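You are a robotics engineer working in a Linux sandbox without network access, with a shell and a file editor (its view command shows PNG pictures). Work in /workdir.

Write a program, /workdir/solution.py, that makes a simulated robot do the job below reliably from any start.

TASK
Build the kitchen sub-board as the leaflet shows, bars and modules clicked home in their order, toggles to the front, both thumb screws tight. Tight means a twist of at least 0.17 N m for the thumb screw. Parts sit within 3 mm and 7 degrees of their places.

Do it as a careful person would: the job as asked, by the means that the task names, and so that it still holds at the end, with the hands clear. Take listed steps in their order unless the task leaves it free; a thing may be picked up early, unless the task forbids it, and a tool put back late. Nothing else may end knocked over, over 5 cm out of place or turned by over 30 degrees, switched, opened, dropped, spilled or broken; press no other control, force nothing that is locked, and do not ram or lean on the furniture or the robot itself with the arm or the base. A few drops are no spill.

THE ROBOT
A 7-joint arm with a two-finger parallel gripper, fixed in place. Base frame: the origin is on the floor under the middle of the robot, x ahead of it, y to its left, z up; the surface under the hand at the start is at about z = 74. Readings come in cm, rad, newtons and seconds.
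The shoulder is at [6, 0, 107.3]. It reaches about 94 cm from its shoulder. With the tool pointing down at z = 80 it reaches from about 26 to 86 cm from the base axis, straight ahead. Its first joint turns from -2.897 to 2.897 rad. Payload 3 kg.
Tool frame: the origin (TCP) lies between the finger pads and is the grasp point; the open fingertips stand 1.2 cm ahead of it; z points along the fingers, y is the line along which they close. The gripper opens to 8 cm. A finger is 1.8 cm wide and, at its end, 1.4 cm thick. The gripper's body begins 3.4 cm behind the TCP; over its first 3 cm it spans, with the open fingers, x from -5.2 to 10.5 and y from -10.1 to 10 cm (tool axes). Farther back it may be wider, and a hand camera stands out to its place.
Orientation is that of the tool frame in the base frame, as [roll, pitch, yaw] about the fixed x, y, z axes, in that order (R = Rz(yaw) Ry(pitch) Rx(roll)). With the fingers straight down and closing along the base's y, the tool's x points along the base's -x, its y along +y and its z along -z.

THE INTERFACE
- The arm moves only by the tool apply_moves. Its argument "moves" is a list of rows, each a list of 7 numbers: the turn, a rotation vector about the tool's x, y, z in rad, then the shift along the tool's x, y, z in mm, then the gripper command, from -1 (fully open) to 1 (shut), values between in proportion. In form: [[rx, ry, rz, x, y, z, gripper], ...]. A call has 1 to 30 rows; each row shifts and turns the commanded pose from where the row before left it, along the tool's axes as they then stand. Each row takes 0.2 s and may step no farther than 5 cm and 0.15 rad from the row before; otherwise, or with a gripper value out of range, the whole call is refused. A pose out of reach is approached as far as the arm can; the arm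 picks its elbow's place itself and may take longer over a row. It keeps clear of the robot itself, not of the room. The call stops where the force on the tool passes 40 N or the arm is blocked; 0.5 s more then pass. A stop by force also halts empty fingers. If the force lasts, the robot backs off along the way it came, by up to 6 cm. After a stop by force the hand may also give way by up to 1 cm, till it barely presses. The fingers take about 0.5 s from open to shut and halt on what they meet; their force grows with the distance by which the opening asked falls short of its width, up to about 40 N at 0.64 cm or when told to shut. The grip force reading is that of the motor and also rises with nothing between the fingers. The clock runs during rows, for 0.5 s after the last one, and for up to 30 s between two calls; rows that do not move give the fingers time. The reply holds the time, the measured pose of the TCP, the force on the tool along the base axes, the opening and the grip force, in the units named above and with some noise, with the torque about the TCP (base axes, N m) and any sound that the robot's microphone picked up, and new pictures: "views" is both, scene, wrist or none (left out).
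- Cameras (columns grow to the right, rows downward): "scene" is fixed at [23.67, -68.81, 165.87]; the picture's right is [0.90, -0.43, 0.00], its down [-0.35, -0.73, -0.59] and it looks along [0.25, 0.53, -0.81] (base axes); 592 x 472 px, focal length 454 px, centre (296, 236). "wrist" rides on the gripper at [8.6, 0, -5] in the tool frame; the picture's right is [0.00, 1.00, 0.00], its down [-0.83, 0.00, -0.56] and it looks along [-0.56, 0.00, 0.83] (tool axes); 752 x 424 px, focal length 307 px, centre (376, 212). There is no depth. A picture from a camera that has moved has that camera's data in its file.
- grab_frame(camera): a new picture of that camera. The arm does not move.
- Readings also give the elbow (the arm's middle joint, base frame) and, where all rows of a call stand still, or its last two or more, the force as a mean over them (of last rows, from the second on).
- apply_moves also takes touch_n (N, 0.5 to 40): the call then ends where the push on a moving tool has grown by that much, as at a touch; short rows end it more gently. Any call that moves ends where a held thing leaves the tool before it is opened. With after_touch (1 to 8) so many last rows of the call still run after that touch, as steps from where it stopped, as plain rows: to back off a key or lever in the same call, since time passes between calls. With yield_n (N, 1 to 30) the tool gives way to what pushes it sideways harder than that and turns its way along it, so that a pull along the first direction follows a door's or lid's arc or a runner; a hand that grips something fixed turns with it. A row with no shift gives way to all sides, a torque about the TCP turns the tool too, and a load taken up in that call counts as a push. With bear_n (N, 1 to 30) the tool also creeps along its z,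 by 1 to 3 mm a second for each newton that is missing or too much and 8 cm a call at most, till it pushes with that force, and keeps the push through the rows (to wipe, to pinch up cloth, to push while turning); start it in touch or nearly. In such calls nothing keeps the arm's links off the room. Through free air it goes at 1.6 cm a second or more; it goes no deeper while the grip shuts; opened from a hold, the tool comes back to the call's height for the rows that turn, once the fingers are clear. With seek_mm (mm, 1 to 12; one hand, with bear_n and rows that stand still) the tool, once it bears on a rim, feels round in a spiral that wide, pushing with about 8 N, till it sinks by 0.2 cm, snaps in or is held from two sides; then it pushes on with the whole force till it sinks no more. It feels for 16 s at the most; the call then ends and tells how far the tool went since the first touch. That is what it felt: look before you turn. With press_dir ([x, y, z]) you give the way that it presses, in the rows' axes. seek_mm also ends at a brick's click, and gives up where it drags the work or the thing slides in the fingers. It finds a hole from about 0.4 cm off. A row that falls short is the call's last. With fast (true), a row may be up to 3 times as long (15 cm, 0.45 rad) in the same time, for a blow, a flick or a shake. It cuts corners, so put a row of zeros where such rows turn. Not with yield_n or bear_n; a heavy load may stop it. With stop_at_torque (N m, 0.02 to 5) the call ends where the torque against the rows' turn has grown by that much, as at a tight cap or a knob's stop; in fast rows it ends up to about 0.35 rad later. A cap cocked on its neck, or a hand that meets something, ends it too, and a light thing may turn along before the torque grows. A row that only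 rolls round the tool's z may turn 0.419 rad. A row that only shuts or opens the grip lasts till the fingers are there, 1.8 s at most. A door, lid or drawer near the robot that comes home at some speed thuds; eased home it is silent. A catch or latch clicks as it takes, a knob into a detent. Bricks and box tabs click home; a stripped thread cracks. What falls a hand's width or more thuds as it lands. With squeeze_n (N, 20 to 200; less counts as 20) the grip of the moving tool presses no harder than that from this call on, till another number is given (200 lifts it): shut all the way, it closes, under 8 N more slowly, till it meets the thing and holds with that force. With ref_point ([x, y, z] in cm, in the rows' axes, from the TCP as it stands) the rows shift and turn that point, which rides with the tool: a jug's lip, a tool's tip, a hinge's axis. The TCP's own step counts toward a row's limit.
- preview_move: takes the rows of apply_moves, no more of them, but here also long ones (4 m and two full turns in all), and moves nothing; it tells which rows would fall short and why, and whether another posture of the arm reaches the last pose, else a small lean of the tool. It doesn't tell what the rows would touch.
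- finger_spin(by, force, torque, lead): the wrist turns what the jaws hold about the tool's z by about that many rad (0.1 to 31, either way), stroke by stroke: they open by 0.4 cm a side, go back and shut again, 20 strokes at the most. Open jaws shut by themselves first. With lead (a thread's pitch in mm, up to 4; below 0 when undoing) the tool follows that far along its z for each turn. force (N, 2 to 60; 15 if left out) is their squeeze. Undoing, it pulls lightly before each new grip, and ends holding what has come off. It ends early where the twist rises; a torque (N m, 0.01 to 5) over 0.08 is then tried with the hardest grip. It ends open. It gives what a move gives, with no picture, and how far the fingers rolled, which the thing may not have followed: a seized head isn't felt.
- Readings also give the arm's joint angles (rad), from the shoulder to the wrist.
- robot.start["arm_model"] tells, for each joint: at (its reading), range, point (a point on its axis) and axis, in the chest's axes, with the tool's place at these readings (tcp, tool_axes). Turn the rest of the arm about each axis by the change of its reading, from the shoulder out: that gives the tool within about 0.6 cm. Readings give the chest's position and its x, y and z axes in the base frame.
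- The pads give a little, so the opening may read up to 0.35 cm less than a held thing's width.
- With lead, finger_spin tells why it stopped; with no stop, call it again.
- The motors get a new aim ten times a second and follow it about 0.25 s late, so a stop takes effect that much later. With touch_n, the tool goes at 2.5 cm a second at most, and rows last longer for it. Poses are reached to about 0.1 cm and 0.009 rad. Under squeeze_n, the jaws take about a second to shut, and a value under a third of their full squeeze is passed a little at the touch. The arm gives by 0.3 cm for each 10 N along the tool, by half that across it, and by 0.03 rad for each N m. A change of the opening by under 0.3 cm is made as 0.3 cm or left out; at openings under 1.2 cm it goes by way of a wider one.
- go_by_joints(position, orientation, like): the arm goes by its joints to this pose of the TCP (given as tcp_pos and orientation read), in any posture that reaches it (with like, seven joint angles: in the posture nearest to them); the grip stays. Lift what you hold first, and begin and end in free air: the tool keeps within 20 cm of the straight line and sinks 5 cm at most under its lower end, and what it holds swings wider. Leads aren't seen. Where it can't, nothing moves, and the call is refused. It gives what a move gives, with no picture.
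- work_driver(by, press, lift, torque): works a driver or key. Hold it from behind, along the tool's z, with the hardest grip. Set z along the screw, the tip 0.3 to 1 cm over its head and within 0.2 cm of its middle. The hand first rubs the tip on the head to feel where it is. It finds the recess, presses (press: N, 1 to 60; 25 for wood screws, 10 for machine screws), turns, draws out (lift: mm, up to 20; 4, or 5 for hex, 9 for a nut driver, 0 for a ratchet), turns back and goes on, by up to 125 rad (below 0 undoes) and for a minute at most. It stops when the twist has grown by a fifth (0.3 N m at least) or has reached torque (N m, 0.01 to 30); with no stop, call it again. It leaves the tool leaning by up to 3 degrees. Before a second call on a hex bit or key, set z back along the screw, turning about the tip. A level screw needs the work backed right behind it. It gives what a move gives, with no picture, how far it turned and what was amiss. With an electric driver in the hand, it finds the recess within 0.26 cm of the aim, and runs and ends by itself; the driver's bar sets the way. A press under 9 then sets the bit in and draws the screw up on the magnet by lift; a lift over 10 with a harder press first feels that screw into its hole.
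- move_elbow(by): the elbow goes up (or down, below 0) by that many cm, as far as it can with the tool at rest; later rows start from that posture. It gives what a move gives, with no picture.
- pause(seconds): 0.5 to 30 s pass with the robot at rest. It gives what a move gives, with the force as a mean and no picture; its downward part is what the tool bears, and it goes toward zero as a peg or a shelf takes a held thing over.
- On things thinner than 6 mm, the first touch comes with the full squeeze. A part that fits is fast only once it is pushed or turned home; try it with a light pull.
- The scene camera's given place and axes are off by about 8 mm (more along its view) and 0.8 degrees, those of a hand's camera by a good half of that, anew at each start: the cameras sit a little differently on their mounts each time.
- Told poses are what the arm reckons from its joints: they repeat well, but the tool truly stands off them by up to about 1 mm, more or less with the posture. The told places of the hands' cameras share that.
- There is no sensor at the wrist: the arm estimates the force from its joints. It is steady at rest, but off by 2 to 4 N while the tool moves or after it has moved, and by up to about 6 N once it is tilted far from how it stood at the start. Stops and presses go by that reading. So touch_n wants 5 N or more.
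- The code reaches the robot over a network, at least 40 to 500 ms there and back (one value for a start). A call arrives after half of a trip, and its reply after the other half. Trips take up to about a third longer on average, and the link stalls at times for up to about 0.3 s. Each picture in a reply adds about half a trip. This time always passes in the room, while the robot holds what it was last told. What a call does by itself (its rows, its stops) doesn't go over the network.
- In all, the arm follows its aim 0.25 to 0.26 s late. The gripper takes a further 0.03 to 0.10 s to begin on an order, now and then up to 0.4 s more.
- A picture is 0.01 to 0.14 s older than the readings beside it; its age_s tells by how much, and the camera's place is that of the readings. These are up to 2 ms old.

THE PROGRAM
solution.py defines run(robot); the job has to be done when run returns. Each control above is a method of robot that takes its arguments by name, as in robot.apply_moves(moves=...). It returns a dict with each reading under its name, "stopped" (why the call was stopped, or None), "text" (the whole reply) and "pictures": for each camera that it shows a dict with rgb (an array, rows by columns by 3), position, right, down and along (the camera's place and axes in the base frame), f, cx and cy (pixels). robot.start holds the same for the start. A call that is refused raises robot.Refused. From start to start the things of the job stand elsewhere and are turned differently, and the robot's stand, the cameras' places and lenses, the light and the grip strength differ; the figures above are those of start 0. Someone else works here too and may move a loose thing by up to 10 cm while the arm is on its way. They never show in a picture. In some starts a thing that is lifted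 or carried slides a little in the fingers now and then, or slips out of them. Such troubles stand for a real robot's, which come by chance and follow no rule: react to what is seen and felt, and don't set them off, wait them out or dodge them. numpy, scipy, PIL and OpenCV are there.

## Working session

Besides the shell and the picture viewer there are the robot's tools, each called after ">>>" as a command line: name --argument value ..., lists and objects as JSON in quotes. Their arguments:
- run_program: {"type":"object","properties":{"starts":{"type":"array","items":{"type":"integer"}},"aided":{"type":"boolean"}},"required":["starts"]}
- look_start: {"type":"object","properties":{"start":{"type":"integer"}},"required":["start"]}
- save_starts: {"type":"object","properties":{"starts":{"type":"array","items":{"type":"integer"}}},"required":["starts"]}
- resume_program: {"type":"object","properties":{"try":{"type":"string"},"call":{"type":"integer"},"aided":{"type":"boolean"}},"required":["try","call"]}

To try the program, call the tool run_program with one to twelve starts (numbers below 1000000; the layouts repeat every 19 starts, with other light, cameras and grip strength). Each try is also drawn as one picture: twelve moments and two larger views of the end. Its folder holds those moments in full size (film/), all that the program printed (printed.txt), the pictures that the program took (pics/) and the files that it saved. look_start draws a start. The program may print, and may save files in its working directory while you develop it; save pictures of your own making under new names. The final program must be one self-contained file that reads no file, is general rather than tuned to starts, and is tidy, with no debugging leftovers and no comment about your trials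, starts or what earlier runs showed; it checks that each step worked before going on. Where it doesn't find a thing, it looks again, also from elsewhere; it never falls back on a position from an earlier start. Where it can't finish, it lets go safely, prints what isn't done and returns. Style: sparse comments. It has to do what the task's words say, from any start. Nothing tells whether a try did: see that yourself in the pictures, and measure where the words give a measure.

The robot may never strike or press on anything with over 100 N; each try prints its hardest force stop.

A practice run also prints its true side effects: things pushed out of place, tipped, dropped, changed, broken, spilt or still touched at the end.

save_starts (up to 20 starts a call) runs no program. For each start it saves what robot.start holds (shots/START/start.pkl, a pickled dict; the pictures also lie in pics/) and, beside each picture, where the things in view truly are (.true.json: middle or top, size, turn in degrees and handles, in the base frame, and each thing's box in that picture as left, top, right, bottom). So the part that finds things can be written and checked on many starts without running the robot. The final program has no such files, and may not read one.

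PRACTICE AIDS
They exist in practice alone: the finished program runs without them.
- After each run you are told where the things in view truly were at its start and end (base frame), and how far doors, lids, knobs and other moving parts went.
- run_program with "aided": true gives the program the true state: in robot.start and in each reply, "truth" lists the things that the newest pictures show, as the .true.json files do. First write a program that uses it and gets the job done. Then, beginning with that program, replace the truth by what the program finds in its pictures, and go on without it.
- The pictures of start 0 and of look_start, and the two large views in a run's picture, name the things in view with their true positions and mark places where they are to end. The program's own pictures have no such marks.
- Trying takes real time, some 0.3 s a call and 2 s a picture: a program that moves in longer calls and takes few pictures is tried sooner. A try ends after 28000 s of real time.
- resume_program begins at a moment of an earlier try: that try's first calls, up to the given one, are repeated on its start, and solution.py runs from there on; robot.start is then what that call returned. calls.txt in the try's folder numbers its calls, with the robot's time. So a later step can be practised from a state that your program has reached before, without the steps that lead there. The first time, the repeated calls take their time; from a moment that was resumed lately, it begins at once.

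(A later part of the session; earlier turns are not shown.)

View /workdir/v/t.png

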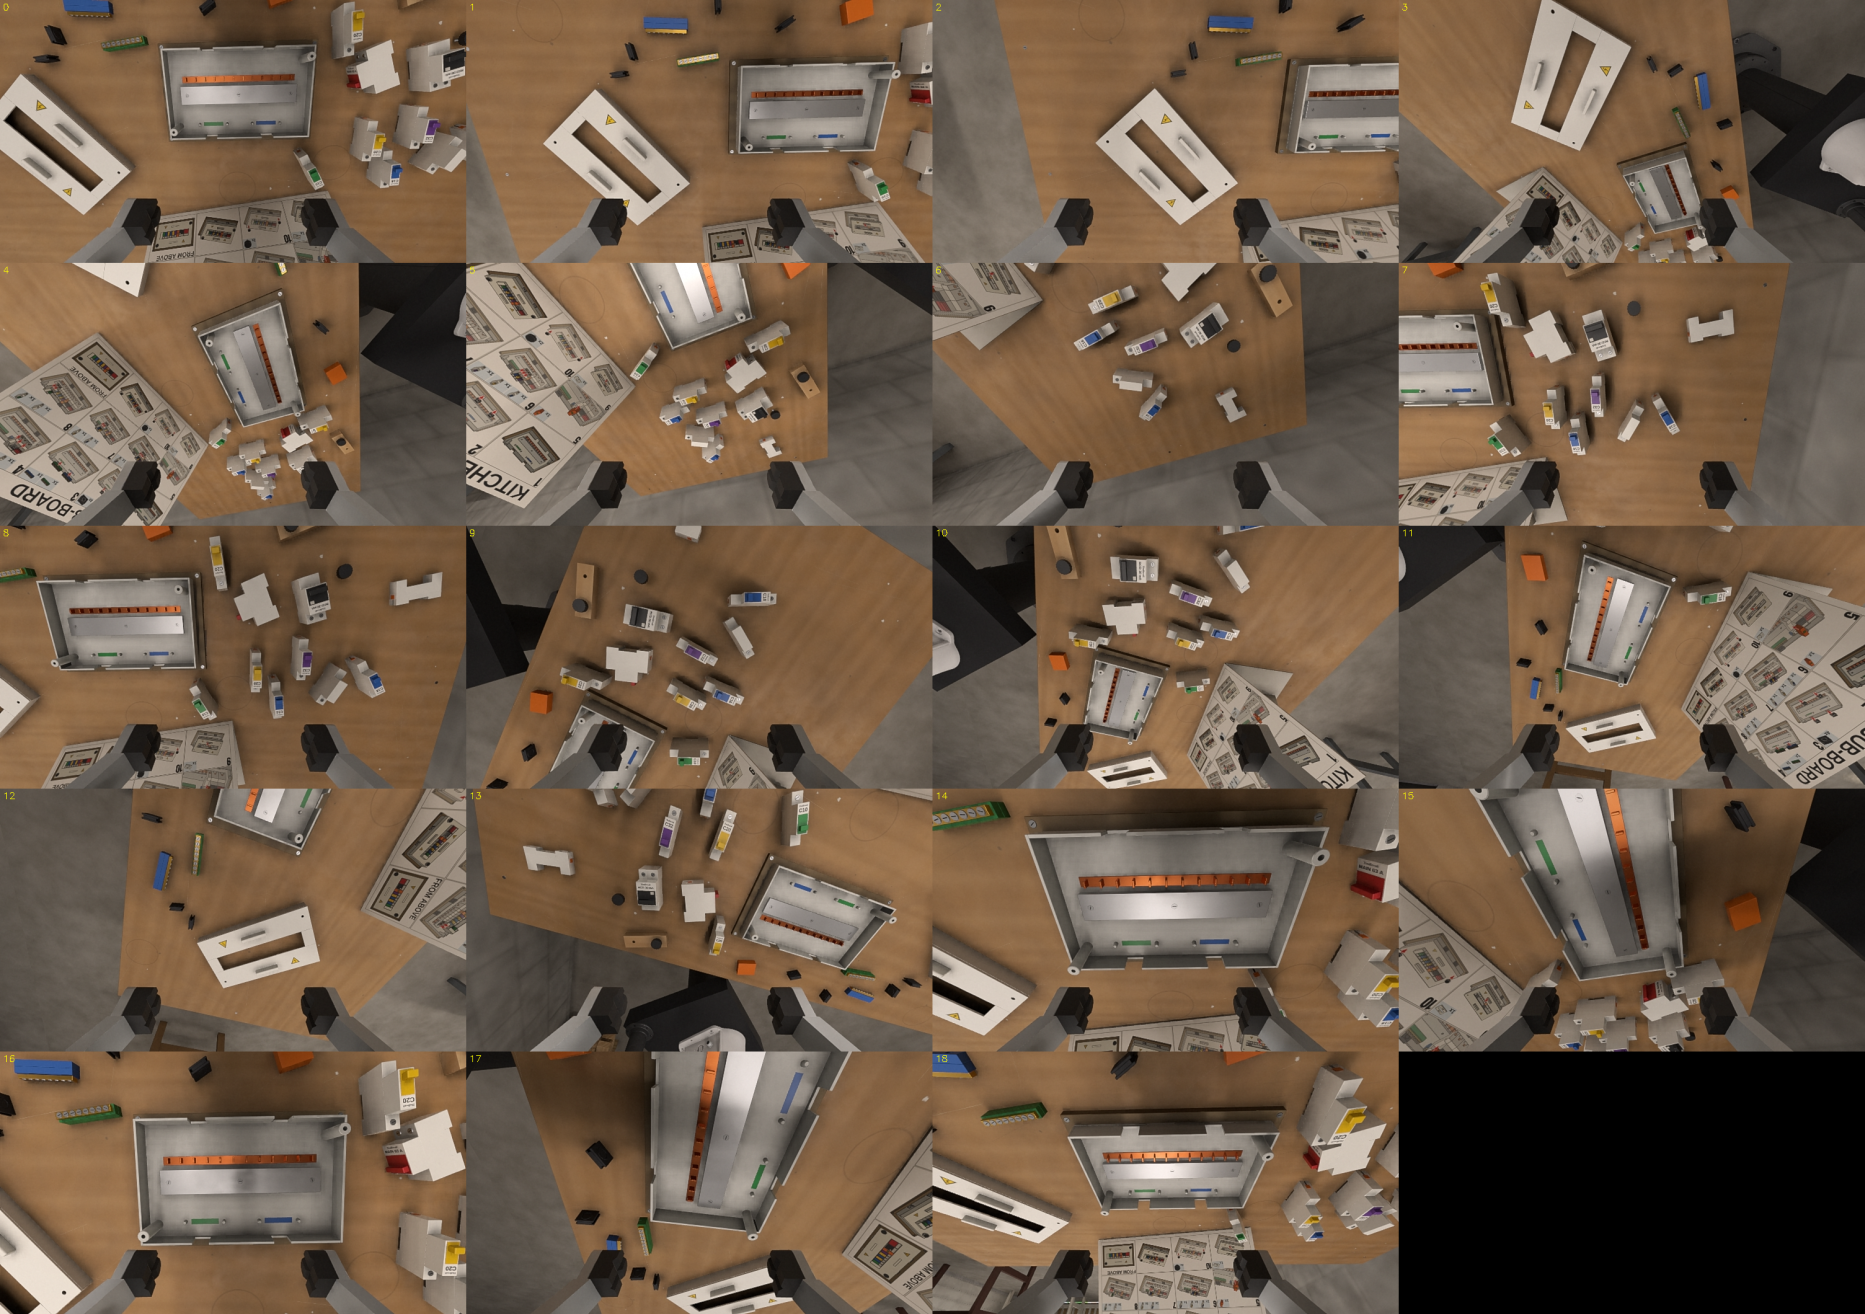

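```bash
cd /workdir; ls dev runs; cat dev/a_geom.py dev/b_parts.py
```

```text
dev:
a_geom.py
b_parts.py
ba0.py
c_view.py
case.pkl
core.py
d_find.py
e_arm.py
h3.npy
h3b.npy
m1.py
m2.py
meas.py
o1.py
p1.py
p2.py
p3.py
p4.py
plib.py
t1.py
vw.py

runs:
002_start0
003_start0
004_start0
005_start8
"""Builds the kitchen sub-board. Lengths are in cm; poses are 4 x 4 matrices in the base frame."""
import itertools

import cv2
import numpy as np
from scipy import ndimage
from scipy.optimize import least_squares
from scipy.spatial.transform import Rotation

TABLE = 74.0
X, Y, Z = np.eye(3)
WOOD, WHITE, BLACK, RED, ORANGE, YELLOW, GREEN, BLUE, PURPLE, OTHER = range(10)


class Trouble(Exception):
    """A step did not work."""


# ---------------------------------------------------------------- geometry

def unit(v):
    return np.asarray(v, float) / np.linalg.norm(v)


def rot(vector):
    return Rotation.from_rotvec(vector).as_matrix()


def rotvec(R):
    return Rotation.from_matrix(R).as_rotvec()


def pose(p=(0, 0, 0), R=None):
    T = np.eye(4)
    T[:3, 3] = p
    if R is not None:
        T[:3, :3] = R
    return T


def flat(x, y, z, yaw=0.0):
    return pose((x, y, z), rot(Z * yaw))


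def inv(T):
    return pose(-T[:3, :3].T @ T[:3, 3], T[:3, :3].T)


def carry(T, points):
    return np.asarray(points) @ T[:3, :3].T + T[:3, 3]


def shifted(T, by):
    return pose(T[:3, 3] + by, T[:3, :3])


def turned(T, vector, about):
    return pose(about) @ pose(R=rot(vector)) @ pose(-np.asarray(about)) @ T


def angle_between(A, B):
    return np.arccos(np.clip((np.trace(A[:3, :3].T @ B[:3, :3]) - 1) / 2, -1, 1))


def heading(v):
    return np.arctan2(v[1], v[0])


def wrap(a):
    return (a + np.pi) % (2 * np.pi) - np.pi


CORNERS = np.array(list(itertools.product((0, 1), repeat=3)), float)


class Shape:
    """Boxes (x0, x1, y0, y1, z0, z1, colour), upright rounds (x, y, r, z0, z1, colour) and painted marks."""

    def __init__(self, boxes=(), rounds=(), marks=()):
        cubes = list(boxes) + [(x - r, x + r, y - r, y + r, a, b, c) for x, y, r, a, b, c in rounds] + list(marks)
        table = np.array(cubes, float)
        spans = np.sort(table[:, :6].reshape(-1, 3, 2), axis=2)
        self.lo, self.hi = spans[..., 0], spans[..., 1]
        self.colour = table[:, 6].astype(int)
        self.solids = len(boxes) + len(rounds)
        self.round = np.zeros(len(table), bool)
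        self.round[len(boxes):self.solids] = True
        self.low, self.high = self.lo[:self.solids].min(0), self.hi[:self.solids].max(0)
        self.middle = (self.low + self.high) / 2
        self.radius = np.linalg.norm(self.high - self.low) / 2
        self.corners = self.low + CORNERS * (self.high - self.low)
        self._edges = None

    def lowest(self, T):
        half, up = (self.hi - self.lo)[:self.solids] / 2, np.abs(T[2, :3])
        drop = np.where(self.round[:self.solids], half[:, 0] * np.hypot(*up[:2]) + half[:, 2] * up[2], half @ up)
        return (carry(T, self.lo[:self.solids] + half)[:, 2] - drop).min()

    def colour_at(self, points):
        found = np.full(len(points), -1)
        for lo, hi, colour, is_round in zip(self.lo, self.hi, self.colour, self.round):
            inside = ((points > lo) & (points < hi)).all(1)
            if is_round:
                inside &= np.linalg.norm(points[:, :2] - (lo + hi)[:2] / 2, axis=1) < (hi[0] - lo[0]) / 2
            found[inside] = colour
        return found

    def cast(self, origin, rays):
        """Depth and colour of the first surface on each ray."""
        rays = np.where(np.abs(rays) < 1e-9, 1e-9, rays)
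        slope = np.ascontiguousarray((1 / rays).T)
        depth, colour = np.full(len(rays), np.inf), np.full(len(rays), -1)
        for lo, hi, paint, is_round in zip(self.lo - origin, self.hi - origin, self.colour, self.round):
            a, b = lo[:, None] * slope, hi[:, None] * slope
            near, far = np.minimum(a, b), np.maximum(a, b)
            if is_round:
                centre, square = (lo + hi)[:2] / 2, (rays[:, :2] ** 2).sum(1)
                mid = rays[:, :2] @ centre / square
                half = mid ** 2 - (centre @ centre - (hi[0] - lo[0]) ** 2 / 4) / square
                half = np.sign(half) * np.sqrt(np.abs(half))
                near[:2], far[:2] = mid - half, mid + half
            near, far = near.max(0), far.min(0)
            hit = (near < far) & (near > 0) & (near < depth)
            depth[hit], colour[hit] = near[hit], paint
        return depth, colour

    def edges(self):
        """Points on the outer edges and their directions."""
        if self._edges is None:
            self._edges = self.trace_edges()
        return self._edges[:2]

    def trace_edges(self):
        step = np.clip(self.radius / 25, 0.12, 0.4)
        owner, share, along, side = [], [], [], []
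        for k, size in enumerate(self.hi - self.lo):
            if self.round[k]:
                turn = np.linspace(0, 2 * np.pi, max(12, int(np.pi * size[0] / step)), endpoint=False)
                radial = np.c_[np.cos(turn), np.sin(turn), 0 * turn]
                lines = [((radial + (1, 1, 2 * level)) / 2, np.cross(Z, radial), radial) for level in (0, 1)]
            else:
                lines = []
                for axis in np.flatnonzero(size > 0.25):
                    n = max(2, int(size[axis] / step))
                    for corner in CORNERS[CORNERS[:, axis] == 0]:
                        u = corner + np.eye(3)[axis] * ((np.arange(n) + 0.5) / n)[:, None]
                        lines.append((u, np.tile(np.eye(3)[axis], (n, 1)), np.tile(np.eye(3)[axis - 1], (n, 1))))
            for u, direction, across in lines:
                owner += [k] * len(u)
                share.append(u), along.append(direction), side.append(across)
        owner, share, along, side = np.array(owner), np.vstack(share), np.vstack(along), np.vstack(side)
        points = self.lo[owner] + share * (self.hi - self.lo)[owner]
        third = np.cross(along, side)
        around = np.array([self.colour_at(points + 0.004 * (a * side + b * third))
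                           for a, b in itertools.product((-1, 1), repeat=2)])
        filled = (around >= 0).sum(0)
        two_colours = np.where(around < 0, 99, around).min(0) != around.max(0)
        painted = owner >= self.solids
        keep = np.flatnonzero(np.where(painted, filled == 1, (filled % 2 == 1) | ((filled == 2) & two_colours)))
        keep = keep[np.unique(np.round(points[keep] / step * 1.5), axis=0, return_index=True)[1]]
        return points[keep], along[keep], owner[keep], share[keep]


# ---------------------------------------------------------------- the parts
# Each part's frame: origin under its middle, x along the rail, y to the back, z up.

def both(make):
    return [item for s in (-1, 1) for item in make(s)]


def module_shape(units, colour=None, socket=False):
    w = 0.9 * units - 0.03
    boxes = both(lambda s: [(-w, w, 1.79 * s, 4.09 * s, 0, 0.5, WHITE)])
    marks = [(-0.4, 0.4, -4.13, -4.09, 0.95, 1.85, ORANGE)]
    if socket:
        boxes += [(-w, w, -4.09, 4.09, 0.5, 3.02, WHITE)]
        boxes += both(lambda s: [(-w, w, 2.28 * s, 4.09 * s, 3.02, 4.39, WHITE)])
    else:
        boxes += [(-w, w, -4.09, 4.09, 0.5, 4.39, WHITE), (-w, w, -2.24, 2.24, 4.39, 6.59, WHITE)]
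    if colour is not None:
        boxes += [(0.34 - w, w - 0.34, -1.67, -0.93, 6.59, 7.37, colour)]
        marks += [(0.12 - w, w - 0.12, -2.09, 0.7, 6.59, 6.61, colour)]
    return Shape(boxes, marks=marks)


def bar_shape(colour):
    return Shape([(-3.99, 3.99, -0.69, 0.69, 0, 1.79, colour), (-3.79, 3.79, -0.41, 0.41, 1.79, 2.36, YELLOW)])


PEGS = {'neutral bar': (-5.5, 5.84), 'earth bar': (5.19, 5.84)}
POSTS = [(-12.0, -6.2), (12.0, 6.2)]
NOTCHES = [(-5.5, -8.15), (5.5, -8.15), (-5.5, 8.15), (5.5, 8.15)]
FLOOR, RAIL_SEAT, WALL_TOP, FIN_TOP = 1.6, 1.82, 4.18, 2.8


def case_shape():
    boxes = [(-15, 15, -9.75, 9.75, 0, 1.12, OTHER), (-13.5, 13.5, -8.3, 8.3, 1.12, FLOOR, WHITE),
             (-11.13, 11.13, -1.7, 1.7, 2.22, 2.32, WHITE), (-10.8, 10.8, -3.6, -2.41, FLOOR, 1.75, ORANGE)]
    boxes += both(lambda s: [(13.2 * s, 13.5 * s, -8.3, 8.3, FLOOR, WALL_TOP, WHITE),
                             (-13.5, 13.5, 8 * s, 8.3 * s, FLOOR, 2.08, WHITE)])
    boxes += both(lambda s: [(a, b, 8 * s, 8.3 * s, 2.08, WALL_TOP, WHITE)
                             for a, b in ((-13.5, -6.635), (-4.365, 4.365), (6.635, 13.5))])
    boxes += [(x - 0.085, x + 0.085, -3.4, -2.6, 1.75, FIN_TOP - 0.02, ORANGE) for x in np.arange(-9.9, 10, 1.8)]
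    rounds = [(x, y, 0.68, FLOOR, 6.38, WHITE) for x, y in POSTS] + [(x, y, 0.24, 6.38, 6.39, BLACK) for x, y in POSTS]
    marks = [(x - 2, x + 2, y - 0.4, y + 0.4, FLOOR, FLOOR + 0.01, colour)
             for (x, y), colour in zip(PEGS.values(), (BLUE, GREEN))]
    return Shape(boxes, rounds, marks)


def cover_shape():
    boxes = both(lambda s: [(-13.5, 13.5, 2.32 * s, 8.3 * s, 2.42, 2.48, WHITE),
                            (10.85 * s, 13.5 * s, -2.32, 2.32, 2.42, 2.48, WHITE),
                            (-13.5, 13.5, 8 * s, 8.3 * s, 0, 2.42, WHITE),
                            (13.2 * s, 13.5 * s, -8, 8, 0, 2.42, WHITE),
                            (-2.96, 2.96, 5.13 * s, 5.85 * s, 2.48, 3.85, WHITE)])
    return Shape(boxes, [(x, y, 0.29, 2.48, 2.49, BLACK) for x, y in POSTS])


class Kind:
    """A type of part. `ups` are its own directions that may point up when it rests.
    `same` are half-turn axes that leave it as it was, `alike` those that only its marks give away."""

    def __init__(self, name, shape, count=1, ups=(Z,), same=(), alike=(), perches=(0.0,)):
        self.name, self.shape, self.count, self.perches = name, shape, count, perches
        self.ups = [unit(up) for up in ups]
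        self.same = [np.eye(4)] + [turned(np.eye(4), axis * np.pi, shape.middle) for axis in same]
        self.alike = [turned(np.eye(4), axis * np.pi, shape.middle) for axis in alike]
        self.grips = None

    def resting(self, up):
        """Its pose on the plane z = 0 with that side up and its middle over the origin."""
        axis = np.cross(up, Z)
        R = rot((unit(axis) if np.linalg.norm(axis) > 1e-6 else X) * np.arccos(np.clip(up[2], -1, 1)))
        middle = R @ self.shape.middle
        return pose((-middle[0], -middle[1], -self.shape.lowest(pose(R=R))), R)


class Thing:
    def __init__(self, kind, T):
        self.kind, self.shape, self.T = kind, kind.shape, T
        self.fitted = False

    @property
    def middle(self):
        return carry(self.T, self.shape.middle)

    @property
    def body(self):
        return self.shape, self.T


SIDES = (Z, X, -X, Y, -Y)
CASE = Kind('case', case_shape())
LEAFLET = Kind('leaflet', Shape([(-21, 21, -14.85, 14.85, 0, 0.15, WHITE)]), ups=[(0, 0.866, 0.5)])
BLOCK = Kind('screw block', Shape([(-4.85, 4.85, -1.6, 1.6, 0, 1.98, WOOD)]), same=[Z])
COVER = Kind('cover', cover_shape(), same=[Z])
GROMMET = Kind('grommet', Shape(both(lambda s: [(-1.43, 1.43, 0.2 * s, 0.49 * s, 0, 2.47, BLACK)])
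                                + [(-1.09, 1.09, -0.2, 0.2, 0.38, 2.47, BLACK)]), 4, (Z, Y), [Z])
NEUTRAL = Kind('neutral bar', bar_shape(BLUE), 1, (Z, Y, X, -Z), [Z])
EARTH = Kind('earth bar', bar_shape(GREEN), 1, (Z, Y, X, -Z), [Z])
MAIN = Kind('main switch', module_shape(2, RED), 1, SIDES)
SAFETY = Kind('safety switch', module_shape(2, BLACK), 1, SIDES)
CARRIER = Kind('surge carrier', module_shape(1, socket=True), 1, SIDES + (-Z,), alike=[Z])
CARTRIDGE = Kind('surge cartridge', Shape([(-0.84, 0.84, -2.24, 2.24, 0, 3.57, ORANGE)],
                                          marks=[(-0.45, 0.45, -0.4, 0.4, 3.57, 3.59, GREEN)]),
                 1, (Z, X, Y, -Z), [Z], [Y])
C32 = Kind('32 A breaker', module_shape(1, PURPLE), 1, SIDES)
C20 = Kind('20 A breaker', module_shape(1, YELLOW), 2, SIDES)
C16 = Kind('16 A breaker', module_shape(1, BLUE), 2, SIDES)
C10 = Kind('10 A breaker', module_shape(1, GREEN), 1, SIDES)
BLANK = Kind('blank', module_shape(1), 1, SIDES + (-Z,), alike=[Z])
SCREW = Kind('thumb screw', Shape(rounds=[(0, 0, 1.22, 1.6, 2.6, BLACK), (0, 0, 0.45, 1.2, 1.6, OTHER),
                                          (0, 0, 0.2, 0, 1.2, OTHER)]), 2, (Z, -Z), perches=(0.0, 0.8, 2.0))
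LOOSE = [COVER, MAIN, SAFETY, C32, C20, C16, C10, BLANK, CARRIER, CARTRIDGE, NEUTRAL, EARTH, SCREW, GROMMET]
```

```bash
cd /workdir/dev; cat c_view.py d_find.py
```

```text
# ---------------------------------------------------------------- pictures

# Colour, then mean and spread of red over blue, green excess and brightness (logs, from the table's own).
SHADES = np.array([
    (WOOD, 0.00, 0.000, 0.00, 0.06, 0.020, 0.25), (WOOD, 0.13, 0.025, -0.60, 0.10, 0.030, 0.40),
    (WHITE, -0.52, -0.035, 0.40, 0.07, 0.020, 0.25), (WHITE, -0.38, -0.025, -0.10, 0.09, 0.020, 0.30),
    (BLACK, -0.52, -0.045, -1.20, 0.20, 0.050, 0.35), (RED, 0.45, -0.520, -0.60, 0.30, 0.150, 0.50),
    (ORANGE, 0.60, -0.060, -0.10, 0.25, 0.050, 0.50), (YELLOW, 0.70, 0.400, 0.20, 0.40, 0.150, 0.45),
    (GREEN, -0.55, 0.580, -0.10, 0.25, 0.200, 0.55), (BLUE, -1.35, -0.080, -0.35, 0.30, 0.060, 0.55),
    (PURPLE, -0.78, -0.520, -0.60, 0.15, 0.170, 0.50)])


def tones(rgb):
    logs = np.log(cv2.GaussianBlur(rgb.astype(np.float32), (0, 0), 0.7) + 4)
    r, g, b = np.moveaxis(logs, 2, 0)
    tone = np.dstack([r - b, g - (r + b) / 2, g])
    some = tone[::3, ::3].reshape(-1, 3)
    wooden = (some[:, 0] > 0.45) & (some[:, 0] < 1.0) & (np.abs(some[:, 1] - 0.055) < 0.07) & (some[:, 2] > 4)
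    if wooden.sum() < 300:
        return tone - np.float32((0.63, 0.055, 4.8))
    return tone - np.median(some[wooden], axis=0)


def colour_odds(rgb):
    tone = tones(rgb)
    odds = np.zeros((OTHER + 1,) + rgb.shape[:2], np.float32)
    for shade in SHADES.astype(np.float32):
        distance = (((tone - shade[1:4]) / shade[4:]) ** 2).sum(2)
        odds[int(shade[0])] += (1 + distance / 6) ** -4.5 / shade[4:].prod()
    return odds / odds.sum(0)


def sample(image, uv, outside=0.0):
    shape = uv.shape[:-1]
    uv = uv.reshape(-1, 2).astype(np.float32)
    grid = np.resize(uv, (len(uv) // 1024 + 1, 1024, 2)) if len(uv) else np.zeros((1, 1024, 2), np.float32)
    values = cv2.remap(image, grid, None, cv2.INTER_LINEAR, borderValue=(outside,) * 4)
    return values.reshape((-1,) + image.shape[2:])[:len(uv)].reshape(shape + image.shape[2:])


class View:
    """A picture with its camera; `mount` is the camera's true pose in its told frame."""

    def __init__(self, picture, mount, tool=None):
        self.rgb = np.asarray(picture['rgb'])
        self.image = cv2.GaussianBlur(self.rgb.astype(np.float32) / 255, (0, 0), 0.6)
        self.odds = colour_odds(self.rgb)
        axes = np.array([picture['right'], picture['down'], picture['along']], float).T
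        self.told = pose(picture['position'], rot(rotvec(axes)))
        self.mount, self.tool = mount, tool
        self.f, self.centre = picture['f'], np.array([picture['cx'], picture['cy']]) - 0.5
        self.clear = self.whole = np.pad(np.ones(np.array(self.rgb.shape[:2]) - 4, np.float32), 2)
        self.opening = None

    def hide_fingers(self, margin):
        self.clear, fingers = self.whole.copy(), finger_shape(self.opening)
        for lo, hi in zip(fingers.lo - margin, fingers.hi + margin):
            uv = self.project(lo + CORNERS * (hi - lo), CAMERA @ self.mount)
            cv2.fillConvexPoly(self.clear, cv2.convexHull(np.round(uv).astype(np.int32)), 0)

    @property
    def camera(self):
        return self.told @ self.mount

    def project(self, points, camera=None):
        local = carry(inv(self.camera if camera is None else camera), points)
        return local[..., :2] / np.maximum(local[..., 2:], 0.5) * self.f + self.centre

    def rays(self, uv):
        return np.c_[(uv - self.centre) / self.f, np.ones(len(uv))] @ self.camera[:3, :3].T

    def cast(self, scene, uv):
        """Depth, colour and number in `scene` of what each pixel should show."""
        rays, origin = self.rays(uv), self.camera[:3, 3]
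        depth = np.where(rays[:, 2] < -1e-3, (TABLE - origin[2]) / np.minimum(rays[:, 2], -1e-3), np.inf)
        colour, owner = np.full(len(uv), WOOD), np.full(len(uv), -1)
        for k, (shape, T) in enumerate(scene):
            box = self.project(carry(T, shape.corners))
            near = np.flatnonzero(((uv > box.min(0) - 1) & (uv < box.max(0) + 1)).all(1))
            if len(near):
                reach, paint = shape.cast(carry(inv(T), origin), rays[near] @ T[:3, :3])
                front = reach < depth[near]
                near = near[front]
                depth[near], colour[near], owner[near] = reach[front], paint[front], k
        return depth, colour, owner

    def match(self, shape, T, others, reach):
        """Pairs the visible edge points of a shape with edges found within `reach` pixels of them."""
        points, along = shape.edges()
        world = carry(T, points)
        uv = self.project(world)
        ids = np.flatnonzero(sample(self.clear, uv) > 0.99)
        scene = [(shape, T)] + list(others)
        camera = self.camera
        depth = (world[ids] - camera[:3, 3]) @ camera[:3, 2]
        ids = ids[(self.cast(scene, uv[ids])[0] > depth - 0.06) & (depth > 2)]
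        tangent = self.project(world[ids] + 0.1 * along[ids] @ T[:3, :3].T) - uv[ids]
        length = np.linalg.norm(tangent, axis=1)
        long_enough = length > 0.03 * self.f / np.linalg.norm(world[ids] - camera[:3, 3], axis=1)
        ids, tangent = ids[long_enough], (tangent / np.maximum(length, 1e-9)[:, None])[long_enough]
        uv, normal = uv[ids], tangent[:, ::-1] * (1, -1)
        steps = np.arange(-np.ceil(reach) - 2, np.ceil(reach) + 2.1, 0.5)
        line = uv[:, None] + steps[:, None] * normal[:, None]
        profile = sum(sample(self.image, line + k * tangent[:, None]) for k in (-1, 0, 1)) / 3
        slope = np.linalg.norm(profile[:, 5:-3] - profile[:, 3:-5], axis=2)
        slope /= profile.mean((1, 2))[:, None] + 0.1
        peak = np.zeros(slope.shape, bool)
        peak[:, 1:-1] = (slope[:, 1:-1] >= slope[:, :-2]) & (slope[:, 1:-1] > slope[:, 2:])
        clear = sample(self.clear, line)
        peak &= (clear[:, 8:] > 0.99) & (clear[:, :-8] > 0.99)
        before, after = (self.cast(scene, uv + k * normal)[1] for k in (-1.2, 1.2))
        agree = np.ones(slope.shape)
        for colour in np.unique(np.r_[before, after]):
            if colour != OTHER:
                odds = 0.1 + 0.9 * sample(self.odds[colour], line)
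                agree[before == colour] *= odds[before == colour, :-8]
                agree[after == colour] *= odds[after == colour, 8:]
        steps = steps[4:-4]
        merit = peak * slope / (slope + 0.15) * np.sqrt(agree) * np.exp(-(steps / reach) ** 2)
        best = np.clip(merit.argmax(1), 1, len(steps) - 2)
        rows = np.arange(len(ids))
        a, b, c = (slope[rows, best + k] for k in (-1, 0, 1))
        offset = steps[best] + 0.25 * (a - c) / np.minimum(a - 2 * b + c, -1e-6)
        weight = peak[rows, best] * b / (b + 0.15) * np.sqrt(agree[rows, best]) * (b > 0.03)
        weight *= np.where(before == after, 0.6, 1.0)
        offset = np.clip(offset, -reach - 1, reach + 1)
        return Match(self, ids, points[ids], uv + offset[:, None] * normal, normal, weight)


class Match:
    def __init__(self, view, ids, points, found, normal, weight):
        self.view, self.ids, self.points, self.found, self.normal, self.weight = view, ids, points, found, normal, weight

    def misses(self, T, camera=None):
        return ((self.view.project(carry(T, self.points), camera) - self.found) * self.normal).sum(1)


def robust_fit(misses, weight, spread, scale, start=None):
    """Steps that bring `misses` to zero; outliers count little and `spread` is each step's likely size."""
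    spread = np.asarray(spread, float)
    x = np.zeros(len(spread)) if start is None else np.array(start, float)
    at = misses(x)
    jacobian = np.array([(misses(x + 1e-4 * d) - at) / 1e-4 for d in np.eye(len(x))]).T
    step = np.zeros(len(x))
    for _ in range(8):
        trust = weight / (1 + ((at + jacobian @ step) / scale) ** 2) ** 2 / scale ** 2 / 4
        normal = jacobian.T @ (jacobian * trust[:, None]) + np.diag(spread ** -2)
        step = np.linalg.solve(normal, -jacobian.T @ (trust * at) - x / spread ** 2)
    return x + step


# ---------------------------------------------------------------- finding things

class Plan:
    """The pictures laid onto level planes over a patch of the table."""

    def __init__(self, views, frame, half, cell):
        self.views, self.cell = views, cell
        self.corner = frame @ pose((-half[0], -half[1], 0))
        self.size = int(2 * half[0] / cell), int(2 * half[1] / cell)
        self.maps = {}

    def lay(self, view, image, height):
        plane = inv(view.camera) @ shifted(self.corner, Z * height)
        lens = np.array([[view.f, 0, view.centre[0]], [0, view.f, view.centre[1]], [0, 0, 1]])
        H = lens @ np.c_[plane[:3, :2] * self.cell, plane[:3, 3]]
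        laid = cv2.warpPerspective(image, H, self.size, flags=cv2.WARP_INVERSE_MAP | cv2.INTER_LINEAR)
        ahead = H[2, 0] * np.arange(self.size[0]) + H[2, 1] * np.arange(self.size[1])[:, None] + H[2, 2]
        return laid * np.where(ahead > 2, (30 / np.maximum(ahead, 15)) ** 2, 0).astype(np.float32)

    def share(self, colour, height):
        """How much the views show that colour at each spot, and under None how well they see the spot."""
        key = colour, round(height / self.cell)
        if key not in self.maps:
            total = sum(self.lay(v, v.clear if colour is None else v.clear * v.odds[colour], key[1] * self.cell)
                        for v in self.views)
            self.maps[key] = total if colour is None else total / (self.share(None, height) + 0.005)
        return self.maps[key]

    def cells(self, points):
        return carry(inv(self.corner), points)[..., :2] / self.cell

    def footprint(self, shape, T):
        mask = np.zeros(self.size[::-1], np.uint8)
        cv2.fillConvexPoly(mask, cv2.convexHull(np.round(self.cells(carry(T, shape.corners))).astype(np.int32)), 1)
        return mask > 0

    def guesses(self, kind, rest, taken, count):
        """The likeliest poses of a kind that rests so, with scores up to 1."""
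        groups, anchor = stencil(kind.shape, rest)
        found = self.share(groups[0][0], anchor[2])
        stride = 2 if kind.shape.radius > 3 else 1
        rows, columns = (stride * k for k in np.nonzero(((found > 0.3) & ~taken)[::stride, ::stride]))
        if not len(rows):
            return []
        turns = np.linspace(0, 2 * np.pi, int(np.clip(12 * kind.shape.radius, 36, 90)), endpoint=False)
        scores = np.ones((len(turns), len(rows)), np.float32)
        pad = int(2 * kind.shape.radius / self.cell) + 8
        width = self.size[0] + 2 * pad
        index = (rows + pad) * width + columns + pad
        padded = {}
        for colour, weight, points in groups:
            total = np.zeros_like(scores)
            for x, y, z in points - (anchor[0], anchor[1], 0):
                key = colour, round(z / self.cell)
                if key not in padded:
                    seen = self.share(None, z) > 0.005
                    value = self.share(colour, z) if colour >= 0 else 1 - self.share(-colour, z)
                    padded[key] = np.pad(np.where(seen, value, 0.4), pad, constant_values=0.4).ravel()
                spot = (x + 1j * y) * np.exp(1j * turns) / self.cell
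                step = (np.round(spot.imag) * width + np.round(spot.real)).astype(int)
                total += padded[key][index + step[:, None]]
            scores *= (total / len(points) + 0.02) ** weight
        best, turn = scores.max(0), turns[scores.argmax(0)]
        out = []
        while len(out) < count and best.max() > 0.3:
            k = best.argmax()
            T = self.corner @ flat(columns[k] * self.cell, rows[k] * self.cell, 0, turn[k]) \
                @ pose((-anchor[0], -anchor[1], 0)) @ rest
            out.append((float(best[k]), T))
            best[np.hypot(rows - rows[k], columns - columns[k]) * self.cell < 0.45 * kind.shape.radius + 0.5] = 0
        return out


def stencil(shape, rest):
    """Spots on a shape's top by colour, rarest first, and spots around it (under minus its main colour)."""
    step = np.clip(shape.radius / 20, 0.12, 0.25) if shape.radius < 20 else 1.2
    line = np.arange(-shape.radius - 2, shape.radius + 2, step)
    spots = np.stack(np.meshgrid(line, line), 2)
    eye = np.array([0, 0, 3000.0])
    rays = np.c_[spots.reshape(-1, 2) / eye[2], -np.ones(len(line) ** 2)]
    depth, colour = shape.cast(carry(inv(rest), eye), rays @ rest[:3, :3])
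    height, colour = (eye[2] - depth).reshape(len(line), -1), colour.reshape(len(line), -1)
    gap, nearest = ndimage.distance_transform_edt(colour < 0, return_indices=True)
    points = np.dstack([spots, height[tuple(nearest)]])
    areas = sorted(((colour == c).sum(), c) for c in np.unique(colour) if 0 <= c < OTHER)
    areas = [(area, c) for area, c in areas if area * step ** 2 > 0.5]
    weights = np.array([area for area, _ in areas]) ** 0.25

    def some(mask):
        return points[mask][np.random.default_rng(0).permutation(mask.sum())[:40]]

    groups = [(c, 0.6 * w / weights.sum(), some(colour == c)) for (_, c), w in zip(areas, weights)]
    margin = 0.3 + 0.03 * shape.radius
    groups.append((-areas[-1][1], 0.4, some((gap * step > margin) & (gap * step < 2 * margin + step))))
    inner = ndimage.distance_transform_edt(colour == areas[0][1]) - 0.01 * np.linalg.norm(spots, axis=2)
    return groups, points[np.unravel_index(inner.argmax(), inner.shape)]


def views_of(views, point, count):
    """The nearest views that have the point in the clear."""
    good = [v for v in views if sample(v.clear, v.project(point[None]))[0] > 0.5]
    return sorted(good, key=lambda v: np.linalg.norm(v.camera[:3, 3] - point))[:count]


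LEVEL = (1, 1, 1e-5, 1e-6, 1e-6, 0.3)


def refine(shape, T, views, others=(), reaches=(6, 3, 1.5), spread=LEVEL):
    """Fits a pose to the edges in the views; also gives the share of its edges that were met."""
    centre, x, support = carry(T, shape.middle), np.zeros(6), 0.0

    def moved(step):
        return shifted(turned(T, step[3:], centre), step[:3])

    def misses(step):
        now = moved(step)
        return np.concatenate([m.misses(now) for m in matches])

    for reach in reaches:
        matches = [v.match(shape, moved(x), others, reach) for v in views]
        weight = np.concatenate([m.weight for m in matches] + [[]])
        if len(weight) < 12:
            return T, 0.0
        x = robust_fit(misses, weight, spread, reach / 2.5, x)
        support = (np.minimum(weight / 0.25, 1) * np.exp(-(misses(x) / 0.9) ** 2)).mean()
    return moved(x), support


def pixels_of(view, bodies, most=2500):
    corners = np.vstack([view.project(carry(T, shape.corners)) for shape, T in bodies])
    low = np.maximum(corners.min(0), 0).astype(int)
    high = np.minimum(corners.max(0) + 1, view.clear.shape[::-1]).astype(int)
    stride = max(1, int(np.sqrt(np.prod(np.maximum(high - low, 0)) / most)))
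    rows, columns = (k.ravel() for k in np.mgrid[low[1]:max(high[1], low[1]):stride, low[0]:max(high[0], low[0]):stride])
    return np.c_[columns, rows][view.clear[rows, columns] > 0], stride


def agreement(shape, T, views, others=()):
    """How well the pixels that the shape should fill have its colours (0 to 1), and their area in cm2."""
    hits, counts, area = np.zeros(OTHER + 1), np.zeros(OTHER + 1), 0.0
    for view in views:
        uv, stride = pixels_of(view, [(shape, T)])
        depth, colour, owner = view.cast([(shape, T)] + list(others), uv)
        own = owner == 0
        hits += np.bincount(colour[own], view.odds[colour[own], uv[own, 1], uv[own, 0]], OTHER + 1)
        counts += np.bincount(colour[own], minlength=OTHER + 1)
        area += ((depth[own] * stride / view.f) ** 2).sum()
    weights = counts[:OTHER] ** 0.4
    return float((weights * hits[:OTHER] / (counts[:OTHER] + 1e-6)).sum() / (weights.sum() + 1e-6)), area


def preference(first, second, views, others=(), most=12000):
    """Area in cm2 that speaks for the first body against the second where they would look different."""
    total = 0.0
    for view in views:
        uv, stride = pixels_of(view, [first, second], most)
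        (depth, a, _), (_, b, _) = (view.cast([body] + list(others), uv) for body in (first, second))
        differ = (a != b) & np.isfinite(depth)
        u, v = uv[differ].T
        total += ((view.odds[a[differ], v, u] - view.odds[b[differ], v, u]) * (depth[differ] * stride / view.f) ** 2).sum()
    return total
```

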